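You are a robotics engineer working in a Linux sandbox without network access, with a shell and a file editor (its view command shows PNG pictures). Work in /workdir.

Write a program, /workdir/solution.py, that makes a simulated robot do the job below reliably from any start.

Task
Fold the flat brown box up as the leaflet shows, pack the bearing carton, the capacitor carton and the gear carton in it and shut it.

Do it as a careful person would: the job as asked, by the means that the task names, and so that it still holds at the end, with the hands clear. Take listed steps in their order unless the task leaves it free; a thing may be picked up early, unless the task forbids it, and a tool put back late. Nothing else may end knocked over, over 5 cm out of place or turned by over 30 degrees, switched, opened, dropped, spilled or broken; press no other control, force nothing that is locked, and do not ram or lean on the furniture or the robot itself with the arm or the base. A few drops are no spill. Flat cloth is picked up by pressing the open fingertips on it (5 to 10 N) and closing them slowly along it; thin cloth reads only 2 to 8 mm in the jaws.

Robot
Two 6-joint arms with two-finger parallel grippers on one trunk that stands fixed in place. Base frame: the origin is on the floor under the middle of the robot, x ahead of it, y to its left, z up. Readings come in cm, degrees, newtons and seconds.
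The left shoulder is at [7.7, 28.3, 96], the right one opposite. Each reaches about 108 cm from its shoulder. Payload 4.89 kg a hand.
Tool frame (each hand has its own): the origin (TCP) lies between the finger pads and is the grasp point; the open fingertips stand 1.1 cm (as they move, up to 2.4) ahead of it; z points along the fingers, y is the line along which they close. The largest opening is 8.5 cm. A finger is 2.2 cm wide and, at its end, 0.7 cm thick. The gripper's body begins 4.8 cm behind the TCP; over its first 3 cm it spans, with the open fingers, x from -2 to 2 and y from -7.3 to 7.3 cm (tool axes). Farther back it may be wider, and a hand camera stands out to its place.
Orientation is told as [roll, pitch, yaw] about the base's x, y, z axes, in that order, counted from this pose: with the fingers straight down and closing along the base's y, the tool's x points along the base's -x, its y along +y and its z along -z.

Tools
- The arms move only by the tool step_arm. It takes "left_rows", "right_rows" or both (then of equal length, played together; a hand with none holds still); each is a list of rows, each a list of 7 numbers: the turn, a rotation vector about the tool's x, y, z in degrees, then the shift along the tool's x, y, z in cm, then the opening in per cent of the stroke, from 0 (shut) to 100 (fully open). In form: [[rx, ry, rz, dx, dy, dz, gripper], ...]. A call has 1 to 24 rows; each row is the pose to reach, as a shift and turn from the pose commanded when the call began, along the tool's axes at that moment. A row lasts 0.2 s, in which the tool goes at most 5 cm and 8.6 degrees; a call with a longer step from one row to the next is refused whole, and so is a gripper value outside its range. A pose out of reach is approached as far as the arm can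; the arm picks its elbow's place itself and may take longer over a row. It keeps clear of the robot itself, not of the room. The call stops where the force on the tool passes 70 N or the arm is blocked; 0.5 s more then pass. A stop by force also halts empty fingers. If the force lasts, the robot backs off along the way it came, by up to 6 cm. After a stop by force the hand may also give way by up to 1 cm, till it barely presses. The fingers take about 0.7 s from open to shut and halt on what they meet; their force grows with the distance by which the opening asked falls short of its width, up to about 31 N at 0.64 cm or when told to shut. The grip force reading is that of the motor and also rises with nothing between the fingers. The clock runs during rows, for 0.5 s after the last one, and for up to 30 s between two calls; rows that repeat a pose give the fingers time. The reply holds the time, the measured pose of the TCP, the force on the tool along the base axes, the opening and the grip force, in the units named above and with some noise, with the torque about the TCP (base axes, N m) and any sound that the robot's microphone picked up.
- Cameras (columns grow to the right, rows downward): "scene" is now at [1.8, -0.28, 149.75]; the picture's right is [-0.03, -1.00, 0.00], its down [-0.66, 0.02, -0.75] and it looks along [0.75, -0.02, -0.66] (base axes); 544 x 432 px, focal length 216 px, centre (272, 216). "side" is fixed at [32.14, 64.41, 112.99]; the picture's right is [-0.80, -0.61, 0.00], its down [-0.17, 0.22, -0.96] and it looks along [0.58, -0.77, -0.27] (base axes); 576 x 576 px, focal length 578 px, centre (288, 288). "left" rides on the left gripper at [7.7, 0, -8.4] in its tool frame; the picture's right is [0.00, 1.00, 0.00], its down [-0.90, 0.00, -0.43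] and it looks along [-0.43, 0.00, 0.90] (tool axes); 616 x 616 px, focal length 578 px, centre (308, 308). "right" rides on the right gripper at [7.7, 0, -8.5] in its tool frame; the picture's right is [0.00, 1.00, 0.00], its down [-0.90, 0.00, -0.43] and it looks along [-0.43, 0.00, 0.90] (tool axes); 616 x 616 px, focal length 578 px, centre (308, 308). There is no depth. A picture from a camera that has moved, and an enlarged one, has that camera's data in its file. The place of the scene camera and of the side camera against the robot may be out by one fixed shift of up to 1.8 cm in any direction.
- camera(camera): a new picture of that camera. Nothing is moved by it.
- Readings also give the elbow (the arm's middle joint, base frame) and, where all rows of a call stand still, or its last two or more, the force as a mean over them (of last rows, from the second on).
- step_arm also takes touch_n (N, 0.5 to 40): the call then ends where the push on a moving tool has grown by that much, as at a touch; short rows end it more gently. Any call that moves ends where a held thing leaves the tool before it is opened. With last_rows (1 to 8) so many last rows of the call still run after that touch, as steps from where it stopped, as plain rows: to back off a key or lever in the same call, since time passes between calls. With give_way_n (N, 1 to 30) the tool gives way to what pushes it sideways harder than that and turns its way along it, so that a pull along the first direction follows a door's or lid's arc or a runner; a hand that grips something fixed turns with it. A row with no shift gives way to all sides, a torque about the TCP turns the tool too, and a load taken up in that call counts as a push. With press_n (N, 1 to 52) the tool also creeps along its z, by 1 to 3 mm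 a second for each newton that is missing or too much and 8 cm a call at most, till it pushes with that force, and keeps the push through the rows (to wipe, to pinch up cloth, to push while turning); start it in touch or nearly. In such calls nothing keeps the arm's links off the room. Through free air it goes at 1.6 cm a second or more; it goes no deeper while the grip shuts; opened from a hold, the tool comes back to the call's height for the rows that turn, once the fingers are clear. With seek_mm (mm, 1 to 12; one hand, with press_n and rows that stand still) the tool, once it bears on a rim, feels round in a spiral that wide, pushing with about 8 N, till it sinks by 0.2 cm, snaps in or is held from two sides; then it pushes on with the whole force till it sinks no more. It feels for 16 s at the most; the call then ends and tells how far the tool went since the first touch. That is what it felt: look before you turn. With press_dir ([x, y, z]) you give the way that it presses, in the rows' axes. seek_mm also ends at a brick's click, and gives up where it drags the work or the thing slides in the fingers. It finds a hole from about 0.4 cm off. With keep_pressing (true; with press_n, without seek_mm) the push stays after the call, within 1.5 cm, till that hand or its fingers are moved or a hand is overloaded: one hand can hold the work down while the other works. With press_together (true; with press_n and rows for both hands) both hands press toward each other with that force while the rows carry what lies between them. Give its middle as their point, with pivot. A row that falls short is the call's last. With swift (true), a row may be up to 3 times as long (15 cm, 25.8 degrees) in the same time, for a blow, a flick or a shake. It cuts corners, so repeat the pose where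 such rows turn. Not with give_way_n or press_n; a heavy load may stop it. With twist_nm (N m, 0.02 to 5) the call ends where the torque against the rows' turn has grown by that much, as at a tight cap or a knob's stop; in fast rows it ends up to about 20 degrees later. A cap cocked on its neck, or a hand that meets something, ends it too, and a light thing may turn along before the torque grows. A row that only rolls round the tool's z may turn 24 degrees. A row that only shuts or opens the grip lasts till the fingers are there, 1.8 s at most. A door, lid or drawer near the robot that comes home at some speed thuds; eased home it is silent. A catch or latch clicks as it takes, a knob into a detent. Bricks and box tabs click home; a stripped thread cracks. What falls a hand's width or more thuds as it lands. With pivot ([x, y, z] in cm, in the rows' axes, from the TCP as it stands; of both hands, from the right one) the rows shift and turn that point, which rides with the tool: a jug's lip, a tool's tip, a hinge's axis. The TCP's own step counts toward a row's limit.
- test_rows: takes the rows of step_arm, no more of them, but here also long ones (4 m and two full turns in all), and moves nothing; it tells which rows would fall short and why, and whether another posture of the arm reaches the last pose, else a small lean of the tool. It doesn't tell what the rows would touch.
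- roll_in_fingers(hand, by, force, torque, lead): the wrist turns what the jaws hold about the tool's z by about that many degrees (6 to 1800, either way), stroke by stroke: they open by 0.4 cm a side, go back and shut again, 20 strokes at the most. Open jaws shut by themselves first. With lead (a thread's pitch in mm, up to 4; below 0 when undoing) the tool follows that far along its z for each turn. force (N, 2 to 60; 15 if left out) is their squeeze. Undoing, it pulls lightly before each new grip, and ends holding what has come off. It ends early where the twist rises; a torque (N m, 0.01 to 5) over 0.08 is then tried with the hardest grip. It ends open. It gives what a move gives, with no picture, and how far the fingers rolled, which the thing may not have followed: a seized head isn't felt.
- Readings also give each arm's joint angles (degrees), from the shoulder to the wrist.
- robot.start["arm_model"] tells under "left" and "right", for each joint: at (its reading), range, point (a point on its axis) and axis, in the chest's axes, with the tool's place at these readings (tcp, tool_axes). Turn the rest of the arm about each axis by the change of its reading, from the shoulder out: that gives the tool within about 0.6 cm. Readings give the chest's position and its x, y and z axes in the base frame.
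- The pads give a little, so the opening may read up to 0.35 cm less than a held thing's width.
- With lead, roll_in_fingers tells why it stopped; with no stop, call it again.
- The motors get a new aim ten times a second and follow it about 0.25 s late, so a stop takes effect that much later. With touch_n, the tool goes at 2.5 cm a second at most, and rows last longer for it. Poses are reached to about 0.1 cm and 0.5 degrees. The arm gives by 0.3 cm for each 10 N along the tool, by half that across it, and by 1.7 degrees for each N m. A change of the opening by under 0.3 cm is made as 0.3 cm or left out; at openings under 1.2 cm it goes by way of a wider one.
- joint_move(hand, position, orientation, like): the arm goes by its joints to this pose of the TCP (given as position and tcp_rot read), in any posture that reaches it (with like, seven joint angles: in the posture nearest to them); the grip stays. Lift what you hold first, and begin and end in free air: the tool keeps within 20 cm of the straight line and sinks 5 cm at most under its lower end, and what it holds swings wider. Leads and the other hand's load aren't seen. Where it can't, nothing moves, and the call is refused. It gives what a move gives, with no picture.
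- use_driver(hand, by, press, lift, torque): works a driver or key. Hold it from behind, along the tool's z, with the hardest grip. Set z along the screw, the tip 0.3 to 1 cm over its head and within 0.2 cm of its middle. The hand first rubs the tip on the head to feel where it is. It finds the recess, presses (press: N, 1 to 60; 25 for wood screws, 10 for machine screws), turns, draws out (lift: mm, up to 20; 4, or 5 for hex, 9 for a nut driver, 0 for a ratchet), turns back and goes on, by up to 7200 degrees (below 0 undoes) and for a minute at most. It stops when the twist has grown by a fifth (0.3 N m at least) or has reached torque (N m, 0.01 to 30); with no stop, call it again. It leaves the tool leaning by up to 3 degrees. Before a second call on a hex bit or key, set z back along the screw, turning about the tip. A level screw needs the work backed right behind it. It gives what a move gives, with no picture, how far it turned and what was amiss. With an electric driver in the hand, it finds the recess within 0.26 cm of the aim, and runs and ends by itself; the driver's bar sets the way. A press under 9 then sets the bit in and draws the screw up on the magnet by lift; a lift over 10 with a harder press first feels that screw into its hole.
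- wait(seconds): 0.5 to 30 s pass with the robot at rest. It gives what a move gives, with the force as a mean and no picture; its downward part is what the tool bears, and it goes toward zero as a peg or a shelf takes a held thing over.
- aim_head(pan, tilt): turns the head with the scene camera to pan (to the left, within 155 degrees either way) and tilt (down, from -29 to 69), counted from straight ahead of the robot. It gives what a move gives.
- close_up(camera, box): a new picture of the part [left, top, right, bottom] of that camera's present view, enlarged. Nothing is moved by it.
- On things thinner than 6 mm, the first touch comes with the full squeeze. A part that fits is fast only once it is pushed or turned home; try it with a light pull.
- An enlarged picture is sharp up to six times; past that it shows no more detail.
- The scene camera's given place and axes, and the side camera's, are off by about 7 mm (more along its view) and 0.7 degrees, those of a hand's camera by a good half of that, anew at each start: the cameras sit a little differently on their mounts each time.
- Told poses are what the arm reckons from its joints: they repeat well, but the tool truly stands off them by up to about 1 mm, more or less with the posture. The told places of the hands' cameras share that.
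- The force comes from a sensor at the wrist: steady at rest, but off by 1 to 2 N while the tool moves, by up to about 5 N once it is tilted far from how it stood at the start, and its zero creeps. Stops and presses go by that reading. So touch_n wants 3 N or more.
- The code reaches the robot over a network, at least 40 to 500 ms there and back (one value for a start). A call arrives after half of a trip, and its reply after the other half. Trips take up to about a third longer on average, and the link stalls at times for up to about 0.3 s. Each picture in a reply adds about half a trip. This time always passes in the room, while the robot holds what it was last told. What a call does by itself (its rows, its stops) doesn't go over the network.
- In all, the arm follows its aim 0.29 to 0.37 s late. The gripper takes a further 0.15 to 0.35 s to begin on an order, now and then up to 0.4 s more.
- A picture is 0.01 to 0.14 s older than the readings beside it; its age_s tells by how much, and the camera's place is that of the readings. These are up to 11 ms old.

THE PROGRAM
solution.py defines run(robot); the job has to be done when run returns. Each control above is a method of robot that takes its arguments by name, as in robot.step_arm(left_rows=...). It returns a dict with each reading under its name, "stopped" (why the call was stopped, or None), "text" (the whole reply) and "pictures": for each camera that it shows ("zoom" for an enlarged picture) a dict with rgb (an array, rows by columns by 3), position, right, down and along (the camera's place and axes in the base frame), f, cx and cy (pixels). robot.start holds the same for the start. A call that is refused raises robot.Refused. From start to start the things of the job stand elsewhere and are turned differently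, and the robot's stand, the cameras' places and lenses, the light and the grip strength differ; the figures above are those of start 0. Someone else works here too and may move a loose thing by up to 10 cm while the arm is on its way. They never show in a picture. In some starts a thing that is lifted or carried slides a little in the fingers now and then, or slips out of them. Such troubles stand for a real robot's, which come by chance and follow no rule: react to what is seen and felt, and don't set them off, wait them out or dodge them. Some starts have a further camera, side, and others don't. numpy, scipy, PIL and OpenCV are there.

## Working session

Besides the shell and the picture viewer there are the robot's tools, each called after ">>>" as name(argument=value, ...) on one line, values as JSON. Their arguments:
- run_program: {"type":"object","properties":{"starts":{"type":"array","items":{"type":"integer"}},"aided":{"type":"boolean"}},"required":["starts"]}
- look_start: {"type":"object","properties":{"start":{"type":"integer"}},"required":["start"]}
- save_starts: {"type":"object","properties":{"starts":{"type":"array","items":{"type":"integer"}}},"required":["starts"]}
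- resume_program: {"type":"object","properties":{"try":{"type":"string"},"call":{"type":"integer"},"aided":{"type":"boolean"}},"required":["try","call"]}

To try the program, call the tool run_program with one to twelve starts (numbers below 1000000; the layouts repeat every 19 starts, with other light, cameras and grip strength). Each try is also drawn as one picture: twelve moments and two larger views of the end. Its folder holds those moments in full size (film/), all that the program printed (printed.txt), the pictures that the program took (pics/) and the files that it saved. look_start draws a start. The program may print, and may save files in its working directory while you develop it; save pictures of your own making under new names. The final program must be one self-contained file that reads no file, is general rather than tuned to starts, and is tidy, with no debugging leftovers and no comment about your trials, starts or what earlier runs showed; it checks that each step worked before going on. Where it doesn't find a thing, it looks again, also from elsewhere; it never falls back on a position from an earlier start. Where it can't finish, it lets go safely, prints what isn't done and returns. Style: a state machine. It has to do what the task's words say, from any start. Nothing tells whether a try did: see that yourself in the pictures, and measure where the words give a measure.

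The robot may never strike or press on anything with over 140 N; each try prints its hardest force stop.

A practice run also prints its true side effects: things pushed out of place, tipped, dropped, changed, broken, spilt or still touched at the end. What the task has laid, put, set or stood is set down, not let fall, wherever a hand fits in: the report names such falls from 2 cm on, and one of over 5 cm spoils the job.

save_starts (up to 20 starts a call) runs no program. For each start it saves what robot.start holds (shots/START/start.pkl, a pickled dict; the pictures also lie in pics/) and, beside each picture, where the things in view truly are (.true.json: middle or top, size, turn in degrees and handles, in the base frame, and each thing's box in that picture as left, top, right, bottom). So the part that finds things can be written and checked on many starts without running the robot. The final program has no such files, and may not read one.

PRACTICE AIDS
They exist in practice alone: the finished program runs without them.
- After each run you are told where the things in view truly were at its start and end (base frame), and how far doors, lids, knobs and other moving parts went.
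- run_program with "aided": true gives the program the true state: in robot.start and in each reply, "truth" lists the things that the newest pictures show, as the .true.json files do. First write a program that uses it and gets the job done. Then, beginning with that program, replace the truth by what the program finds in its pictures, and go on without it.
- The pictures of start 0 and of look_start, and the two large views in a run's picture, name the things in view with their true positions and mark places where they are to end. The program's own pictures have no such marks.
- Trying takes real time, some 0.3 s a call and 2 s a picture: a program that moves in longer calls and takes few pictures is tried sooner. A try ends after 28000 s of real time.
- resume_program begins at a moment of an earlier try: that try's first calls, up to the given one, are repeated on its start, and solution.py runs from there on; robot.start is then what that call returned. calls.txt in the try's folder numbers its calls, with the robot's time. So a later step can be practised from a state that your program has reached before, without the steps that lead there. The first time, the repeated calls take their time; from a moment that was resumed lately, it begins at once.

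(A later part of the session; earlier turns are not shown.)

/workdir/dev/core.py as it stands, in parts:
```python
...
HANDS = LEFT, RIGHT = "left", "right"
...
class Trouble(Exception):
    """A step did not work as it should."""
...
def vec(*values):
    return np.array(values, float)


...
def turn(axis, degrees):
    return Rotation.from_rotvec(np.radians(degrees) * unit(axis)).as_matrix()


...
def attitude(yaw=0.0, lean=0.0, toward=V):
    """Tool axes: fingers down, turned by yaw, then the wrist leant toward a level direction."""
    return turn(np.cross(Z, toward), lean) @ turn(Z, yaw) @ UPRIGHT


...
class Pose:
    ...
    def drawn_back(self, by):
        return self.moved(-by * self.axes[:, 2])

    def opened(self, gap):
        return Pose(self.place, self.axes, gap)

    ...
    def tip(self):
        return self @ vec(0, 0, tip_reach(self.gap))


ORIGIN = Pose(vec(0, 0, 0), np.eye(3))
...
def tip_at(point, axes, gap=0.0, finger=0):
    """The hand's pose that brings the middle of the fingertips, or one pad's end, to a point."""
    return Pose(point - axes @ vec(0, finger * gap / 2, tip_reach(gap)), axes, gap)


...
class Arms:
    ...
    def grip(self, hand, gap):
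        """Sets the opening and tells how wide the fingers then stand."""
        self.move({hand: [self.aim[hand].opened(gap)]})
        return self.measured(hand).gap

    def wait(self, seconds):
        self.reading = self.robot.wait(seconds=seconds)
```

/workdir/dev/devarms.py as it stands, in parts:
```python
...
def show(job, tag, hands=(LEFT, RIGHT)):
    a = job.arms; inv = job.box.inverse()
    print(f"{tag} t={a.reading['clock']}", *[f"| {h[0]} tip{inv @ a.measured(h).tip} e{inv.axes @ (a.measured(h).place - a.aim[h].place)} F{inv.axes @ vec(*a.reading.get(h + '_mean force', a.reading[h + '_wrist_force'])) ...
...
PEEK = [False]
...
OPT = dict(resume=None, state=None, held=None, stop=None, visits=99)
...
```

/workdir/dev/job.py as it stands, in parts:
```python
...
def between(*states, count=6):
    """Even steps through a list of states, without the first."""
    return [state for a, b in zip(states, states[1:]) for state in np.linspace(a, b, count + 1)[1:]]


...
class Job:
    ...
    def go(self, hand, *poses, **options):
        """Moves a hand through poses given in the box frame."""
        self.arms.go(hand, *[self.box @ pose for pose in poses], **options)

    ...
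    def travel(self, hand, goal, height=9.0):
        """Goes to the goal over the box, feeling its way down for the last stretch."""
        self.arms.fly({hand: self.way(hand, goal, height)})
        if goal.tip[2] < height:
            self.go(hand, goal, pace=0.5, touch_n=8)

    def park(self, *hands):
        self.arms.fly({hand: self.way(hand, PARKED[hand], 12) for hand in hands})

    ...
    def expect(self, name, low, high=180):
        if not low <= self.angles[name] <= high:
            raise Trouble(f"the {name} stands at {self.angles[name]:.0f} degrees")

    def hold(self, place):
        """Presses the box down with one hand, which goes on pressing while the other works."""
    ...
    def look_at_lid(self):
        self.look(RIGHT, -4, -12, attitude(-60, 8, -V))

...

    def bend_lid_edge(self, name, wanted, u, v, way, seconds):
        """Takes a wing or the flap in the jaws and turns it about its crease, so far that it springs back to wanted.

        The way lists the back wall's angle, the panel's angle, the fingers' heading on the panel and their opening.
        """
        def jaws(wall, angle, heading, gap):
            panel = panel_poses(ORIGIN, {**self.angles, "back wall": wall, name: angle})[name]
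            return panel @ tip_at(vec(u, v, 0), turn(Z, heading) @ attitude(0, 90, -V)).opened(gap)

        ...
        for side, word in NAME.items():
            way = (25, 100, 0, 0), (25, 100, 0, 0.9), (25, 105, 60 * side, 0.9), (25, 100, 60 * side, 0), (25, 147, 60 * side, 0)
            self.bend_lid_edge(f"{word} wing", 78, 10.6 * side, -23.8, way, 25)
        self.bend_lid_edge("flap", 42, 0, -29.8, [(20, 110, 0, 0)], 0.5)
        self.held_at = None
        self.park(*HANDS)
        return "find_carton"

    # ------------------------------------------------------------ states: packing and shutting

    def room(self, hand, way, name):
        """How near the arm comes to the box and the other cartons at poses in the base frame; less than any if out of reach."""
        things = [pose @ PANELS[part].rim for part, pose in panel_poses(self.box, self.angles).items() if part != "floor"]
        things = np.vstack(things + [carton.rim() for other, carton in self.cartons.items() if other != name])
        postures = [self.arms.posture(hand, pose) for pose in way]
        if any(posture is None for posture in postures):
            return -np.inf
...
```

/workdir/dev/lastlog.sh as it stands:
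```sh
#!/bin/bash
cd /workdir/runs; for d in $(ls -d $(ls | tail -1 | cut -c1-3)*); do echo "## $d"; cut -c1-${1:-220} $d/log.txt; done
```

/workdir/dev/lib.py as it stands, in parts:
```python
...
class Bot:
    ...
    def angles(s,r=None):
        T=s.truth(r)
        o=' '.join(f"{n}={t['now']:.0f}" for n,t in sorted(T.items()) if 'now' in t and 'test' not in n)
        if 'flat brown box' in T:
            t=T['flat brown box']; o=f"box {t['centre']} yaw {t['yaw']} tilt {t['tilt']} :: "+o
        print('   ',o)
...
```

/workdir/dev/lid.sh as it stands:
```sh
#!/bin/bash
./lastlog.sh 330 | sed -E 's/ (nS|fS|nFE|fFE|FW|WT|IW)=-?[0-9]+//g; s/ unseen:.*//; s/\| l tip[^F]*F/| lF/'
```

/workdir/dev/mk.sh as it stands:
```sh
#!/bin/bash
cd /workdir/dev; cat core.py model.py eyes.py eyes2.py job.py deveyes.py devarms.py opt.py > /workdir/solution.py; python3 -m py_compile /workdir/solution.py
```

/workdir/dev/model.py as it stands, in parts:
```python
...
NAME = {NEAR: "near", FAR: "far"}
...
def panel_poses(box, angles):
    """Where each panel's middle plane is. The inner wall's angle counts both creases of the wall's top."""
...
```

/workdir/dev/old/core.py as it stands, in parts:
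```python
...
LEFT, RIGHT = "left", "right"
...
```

View /workdir/m1.png

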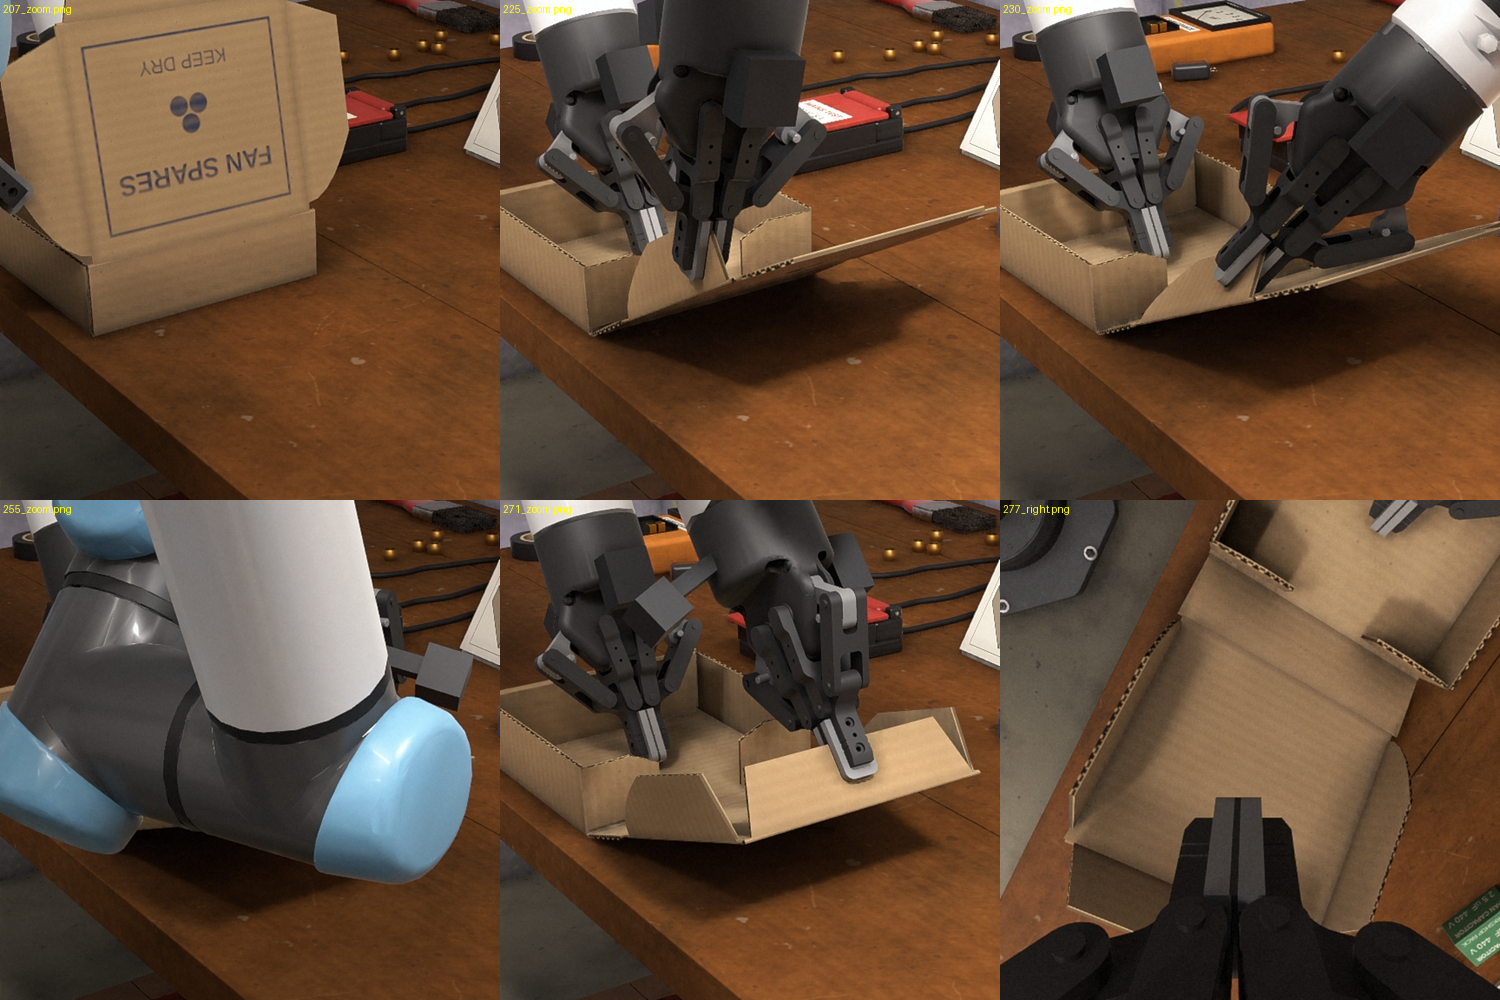

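```bash
cd /workdir/dev && python - <<'EOF'
s=open('job.py').read()
a=s.index('    def bend_lid_edge('); b=s.index('    # ------------------------------------------------------------ states: packing and shutting')
new='''    def bend_lid_edge(self, name, wanted, point, way, seconds):
        """Takes a wing or the flap in the jaws at a point and turns it so far that it springs back to wanted.

        Each step of the way gives the back wall's angle, the panel's angle and the fingers' heading on the panel.
        """
        def jaws(wall, angle, heading, gap=0.0):
            panel = panel_poses(ORIGIN, {**self.angles, "back wall": wall, name: angle})[name]
            return panel @ tip_at(point, turn(Z, heading) @ attitude(0, 90, -V)).drawn_back(-1.2).opened(gap)

        if self.angles[name] >= wanted:
            return
        self.hold("tray")
        rest = self.angles["back wall"], self.angles[name], 0
        self.unsure |= {name, "back wall", "lid"}
        start = jaws(*rest, 3.5)
        self.travel(RIGHT, start.drawn_back(6), height=start.drawn_back(6).tip[2] + 3)
        self.go(RIGHT, start, pace=0.6, touch_n=6)
        show(self, 'around'); self.peek()  #DEV
        if not 0.1 < self.arms.grip(RIGHT, 0) < 0.7:
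            raise Trouble(f"the {name} is not in the jaws")
        last = rest
        for state in way:
            self.go(RIGHT, *[jaws(*step) for step in between(last, state, count=8)], swing=5.0)
            show(self, f'at {state}'); self.peek()  #DEV
            last = state
        self.arms.wait(seconds)
        show(self, 'held'); self.peek()  #DEV
        end = 45, wanted + 18, last[2]
        self.go(RIGHT, *[jaws(*step) for step in between(last, end)], swing=5.0)
        self.arms.grip(RIGHT, 3.0)
        self.go(RIGHT, jaws(*end, 3.0).drawn_back(7))
        self.look_at_lid()
        self.expect(name, wanted)

    def fold_lid_edges(self):
        """Folds the wings and then the flap, which is left springy to hold the lid shut."""
        for side, word in NAME.items():
            way = (35, 92, 0), (30, 105, 68 * side), (30, 108, 60 * side), (25, 145, 60 * side)
            self.bend_lid_edge(f"{word} wing", 76, vec(11.2 * side, -25.2, 0), way, 25)
        self.bend_lid_edge("flap", 44, vec(0, -31, 0), [(20, 110, 0)], 0.5)
        self.held_at = None
        self.park(*HANDS)
        return "find_carton"

'''
open('job.py','w').write(s[:a]+new+s[b:])
EOF
cat > opt.py <<'EOF'
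OPT.update(resume='056_start304', state='raise_back_wall', visits=2); PEEK[:]='scene',(0,-10,6)
EOF
./mk.sh
```

```text
(no output)
```

>>> resume_program(try="056_start304", call=155, aided=true)

```text
start 304: the program ran to its end; ended at 660 s after 76 calls; force stops 0; side effects: none; picture: runs/067_start304/film.png
truly, at the start (base frame, cm): flat brown box middle [81.0, 0.3, 76.1], turned 161.0 degrees; bearing carton middle [100.8, 11.0, 77.2], turned -95.0 degrees; flat brown box inside top [81.0, 0.1, 76.3], turned 161.0 degrees; capacitor carton middle [99.9, 1.7, 77.3], turned -103.0 degrees; gear carton middle [97.9, -7.9, 77.1], turned -91.0 degrees; flat brown box right front ear middle [74.0, 14.0, 76.1], turned to -0.0 degrees (shut 90.0, open 0.0); flat brown box inner wall middle [86.2, 15.4, 76.1], turned to 0.0 degrees (shut 90.0, open 0.0); flat brown box wall top middle [85.3, 12.9, 76.1], turned to -0.0 degrees (shut 90.0, open 0.0); flat brown box front wall middle [84.4, 10.3, 76.1], turned to -0.0 degrees (shut 90.0, open 0.0); flat brown box right side middle [70.5, 3.9, 76.1], turned to 0.0 degrees (shut 90.0, open 0.0); test block lid middle [97.3, 35.0, 79.0], turned to -0.0 degrees (shut 0.0, open 100.0); flat brown box right lid wing middle [64.7, -16.3, 76.1], turned to 0.0 degrees (shut 90.0, open 0.0); quick-connect test block middle [98.0, 35.0, 78.1], turned -90.0 degrees; flat brown box lid flap middle [71.2, -28.3, 76.1], turned to 0.0 degrees (shut 90.0, open 0.0); flat brown box left front ear middle [95.0, 6.9, 76.1], turned to -0.0 degrees (shut 90.0, open 0.0); flat brown box lid middle [74.3, -19.2, 76.1], turned to 0.0 degrees (shut 90.0, open 0.0)
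truly, at the end (base frame, cm): flat brown box middle [73.2, 15.9, 76.1], turned -180.0 degrees; bearing carton middle [100.8, 11.0, 77.2], turned -95.0 degrees; flat brown box inside top [73.2, 15.8, 76.3], turned -180.0 degrees; capacitor carton middle [99.9, 1.7, 77.3], turned -103.0 degrees; gear carton middle [97.9, -7.9, 77.1], turned -91.0 degrees; flat brown box lid flap middle [73.4, -8.4, 89.8], turned to 60.0 degrees (shut 90.0, open 0.0); flat brown box wall top middle [73.2, 23.8, 80.9], turned to 91.0 degrees (shut 90.0, open 0.0); flat brown box right front ear middle [67.4, 23.7, 78.6], turned to 89.6 degrees (shut 90.0, open 0.0); flat brown box front wall middle [73.2, 24.1, 78.6], turned to 89.4 degrees (shut 90.0, open 0.0); flat brown box inner wall middle [73.2, 23.4, 78.6], turned to 88.2 degrees (shut 90.0, open 0.0); flat brown box left front ear middle [78.9, 23.8, 78.6], turned to 89.6 degrees (shut 90.0, open 0.0); flat brown box right lid wing middle [65.0, -1.6, 85.1], turned to 86.1 degrees (shut 90.0, open 0.0); flat brown box lid middle [73.3, -2.4, 83.4], turned to -0.1 degrees (shut 90.0, open 0.0); flat brown box right side middle [64.5, 15.9, 78.6], turned to 89.3 degrees (shut 90.0, open 0.0); flat brown box left lid wing middle [81.6, -1.5, 85.1], turned to 86.4 degrees (shut 90.0, open 0.0); flat brown box left side middle [81.9, 16.0, 78.6], turned to 89.3 degrees (shut 90.0, open 0.0)
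truly, parts that move: flat brown box right front ear turns from 90 (shut) to 0 (open) degrees: -0 at the start, -27.9 to 164.8 on the way, 89.6 at the end; flat brown box inner wall turns from 90 (shut) to 0 (open) degrees: 0 at the start, 0 to 121.1 on the way, 88.2 at the end; flat brown box wall top turns from 90 (shut) to 0 (open) degrees: -0 at the start, -0 to 93.5 on the way, 91 at the end; flat brown box front wall turns from 90 (shut) to 0 (open) degrees: -0 at the start, -0 to 90.6 on the way, 89.4 at the end; flat brown box right side turns from 90 (shut) to 0 (open) degrees: 0 at the start, 0 to 146.7 on the way, 89.3 at the end; test block lid turns from 0 (shut) to 100 (open) degrees: -0 at the start, -0 to -0 on the way, -0 at the end; flat brown box right lid wing turns from 90 (shut) to 0 (open) degrees: 0 at the start, 0 to 144.3 on the way, 86.1 at the end; flat brown box lid flap turns from 90 (shut) to 0 (open) degrees: 0 at the start, 0 to 109.1 on the way, 60 at the end
```

```bash
cd /workdir/dev && ./lid.sh
```

```text
## 067_start304
resumed fold_lid_edges 418.5 419.3
== raise_back_wall 419.3
beside t=438.0 | lF[-7.    0.68 29.7 ] g0.0 | r tip[-14.7  -20.82  -2.34] e[ 0.   -0.14 -0.06] F[-1.3 -1.2 -0.5] g0.0
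     >  box[-0.02 -0.04  0.05] yaw 0.0 tilt 0 nBE=93 fBE=92
under t=440.6 | lF[-6.4   0.58 29.7 ] g0.0 | r tip[-12.16 -20.75  -2.33] e[ 0.04 -0.08 -0.05] F[-1.9  -1.51 -0.5 ] g0.0
     >  box[-0.02 -0.04  0.05] yaw 0.0 tilt 0 nBE=93 fBE=92
raised t=473.9 | lF[-3.2   0.63 28.8 ] g0.0 | r tip[-12.08  -7.62   9.98] e[ 0.12 -0.09 -0.17] F[-1.19 -3.3  -0.2 ] g0.0
     >  box[ 0.08 -0.04  0.05] yaw 0.0 tilt 0 nBE=93 fBE=92 BW=91 nW=6
     look#0 [73.23 15.96 76.05] 0.2 err[ 0.03 -0.04  0.05] 0.15 q0.33 0.37 bw=42/42 lid=1  3.1s
== fold_lid_edges 481.8
around t=494.0 | lF[-2.2  -0.49 30.6 ] g0.0 | r tip[-11.18 -19.99  10.77] e[ 0.02 -0.07 -0.14] F[-3.8  -1.19  2.4 ] g3.48
     >  box[0.07 0.04 0.05] yaw 0.0 tilt 0 nBE=93 fBE=92 BW=42 nW=1
at (35, 92, 0) t=501.9 | lF[-1.3 -0.4 30.1] g0.0 | r tip[ -8.05 -19.28  11.74] e[ 0.05 -0.05 -0.11] F[-5.01 -1.88  3.2 ] g0.33
     >  box[0.07 0.04 0.05] yaw 0.0 tilt 0 nBE=93 fBE=92 nW=92
at (30, 105, -68) t=506.5 | lF[-2.1  -1.29 30.7 ] g0.0 | r tip[ -7.6  -21.36  10.11] e[ 0.1   0.09 -0.11] F[ 3.52  4.79 -0.2 ] g0.37
     >  box[0.07 0.04 0.05] yaw 0.0 tilt 0 fBE=92 LID=1 nW=102
at (30, 108, -60) t=509.6 | lF[-2.3  -0.39 30.4 ] g0.0 | r tip[ -7.53 -21.43  10.16] e[ 0.07 -0.09 -0.03] F[ 3.1  -0.31  0.3 ] g0.37
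     >  box[0.07 0.04 0.05] yaw 0.0 tilt 0 fBE=92 LID=-6 nW=106
at (25, 145, -60) t=512.5 | lF[-3.9  -1.19 31.6 ] g0.0 | r tip[ -6.52 -22.41   8.27] e[ 0.08  0.05 -0.07] F[4.42 5.68 0.7 ] g0.37
     >  box[-0.03 -0.06  0.05] yaw -1.0 tilt 0 fBE=92 LID=-2 nW=143
held t=538.8 | lF[-3.86 -2.15 31.03] g0.0 | r tip[ -6.62 -22.39   8.2 ] e[-0.02  0.07 -0.14] F[1.34 5.   0.94] g0.33
     >  box[-0.03 -0.06  0.05] yaw -1.0 tilt 0 fBE=92 nW=144
     look#1 [73.31 15.89 76.05] -0.2 err[ 0.01 -0.01  0.05] 0.30 q0.33 0.39 bw=36/37 lid=2 nwg=89  4.1s
around t=561.6 | lF[ 0.01 -2.   29.8 ] g0.0 | r tip[ 11.13 -20.91   9.58] e[-0.07 -0.02 -0.16] F[-4.29 -1.62  1.9 ] g3.48
     >  box[-0.01  0.01  0.05] yaw 0.0 tilt 0 nBE=92 fBE=92 BW=37
at (35, 92, 0) t=569.5 | lF[ 0.01 -1.9  29.3 ] g0.0 | r tip[  8.11 -19.18  11.75] e[ 0.01 -0.07 -0.19] F[-6.49 -1.63  2.8 ] g0.33
     >  box[-0.01  0.01  0.05] yaw 0.0 tilt 0 nBE=92 fBE=92 fW=91
at (30, 105, 68) t=574.1 | lF[ 1.41 -2.39 29.2 ] g0.0 | r tip[  7.66 -21.22  10.17] e[-0.04  0.13 -0.16] F[-2.52  4.29 -2.4 ] g0.37
     >  box[0.09 0.01 0.05] yaw 0.0 tilt 0 nBE=92 fBE=92 LID=1 fW=102
at (30, 108, 60) t=577.1 | lF[ 1.71 -1.89 29.5 ] g0.0 | r tip[  7.54 -21.34  10.11] e[-0.04 -0.09 -0.18] F[-2.7  -0.51 -1.3 ] g0.37
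     >  box[0.09 0.01 0.05] yaw 0.0 tilt 0 fBE=92 LID=-5 fW=106
at (25, 145, 60) t=580.1 | lF[ 3.61 -2.39 29.5 ] g0.0 | r tip[  6.38 -22.27   8.32] e[-0.22  0.11 -0.14] F[-6.41  2.98 -1.4 ] g0.41
     >  box[0.09 0.01 0.05] yaw 1.0 tilt 0 fBE=92 LID=-2 fW=143
held t=606.4 | lF[ 3.54 -3.3  29.23] g0.0 | r tip[  6.46 -22.27   8.33] e[-0.14  0.1  -0.14] F[-4.05  3.61 -1.39] g0.33
     >  box[0.09 0.01 0.05] yaw 1.0 tilt 0 fBE=92 LID=-1 fW=145
   NOTE 615.2 ['right hand out of reach, approached as far as the arm can: row 1 (row 1: joint 3 at its end (1 is at the shoulder); short by 0.2 cm and 4.0 degrees)']
     look#2 [73.27 15.82 76.05] 0.4 err[-0.03 -0.08  0.05] 0.27 q0.33 0.37 bw=36/38 lid=2 fwg=86/86  4.5s
around t=631.5 | lF[-0.01 -1.8  30.1 ] g0.0 | r tip[ -0.03 -25.38  13.39] e[-0.03  0.01 -0.02] F[-4.01 -1.38  1.6 ] g3.48
     >  box[0.03 0.08 0.05] yaw 0.0 tilt 0 nBE=92 fBE=92 BW=38
at (20, 110, 0) t=639.4 | lF[-0.41 -2.3  30.2 ] g0.0 | r tip[  0.02 -25.74   8.66] e[0.03 0.12 0.09] F[ 1.33  4.49 -1.4 ] g0.33
     >  box[0.03 0.08 0.05] yaw 0.0 tilt 0 nBE=92 fBE=92 FLAP=109
held t=641.2 | lF[ 0.15 -2.13 29.95] g0.0 | r tip[  0.04 -25.73   8.66] e[0.04 0.13 0.09] F[ 1.86  5.25 -1.34] g0.33
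     >  box[0.03 0.08 0.05] yaw 0.0 tilt 0 nBE=92 fBE=92 FLAP=109
     look#3 [73.31 15.84 76.05] 0.4 err[ 0.01 -0.06  0.05] 0.39 q0.34 0.35 bw=34/36 lid=2 flap=62/60  4.8s
== find_carton 659.7
```

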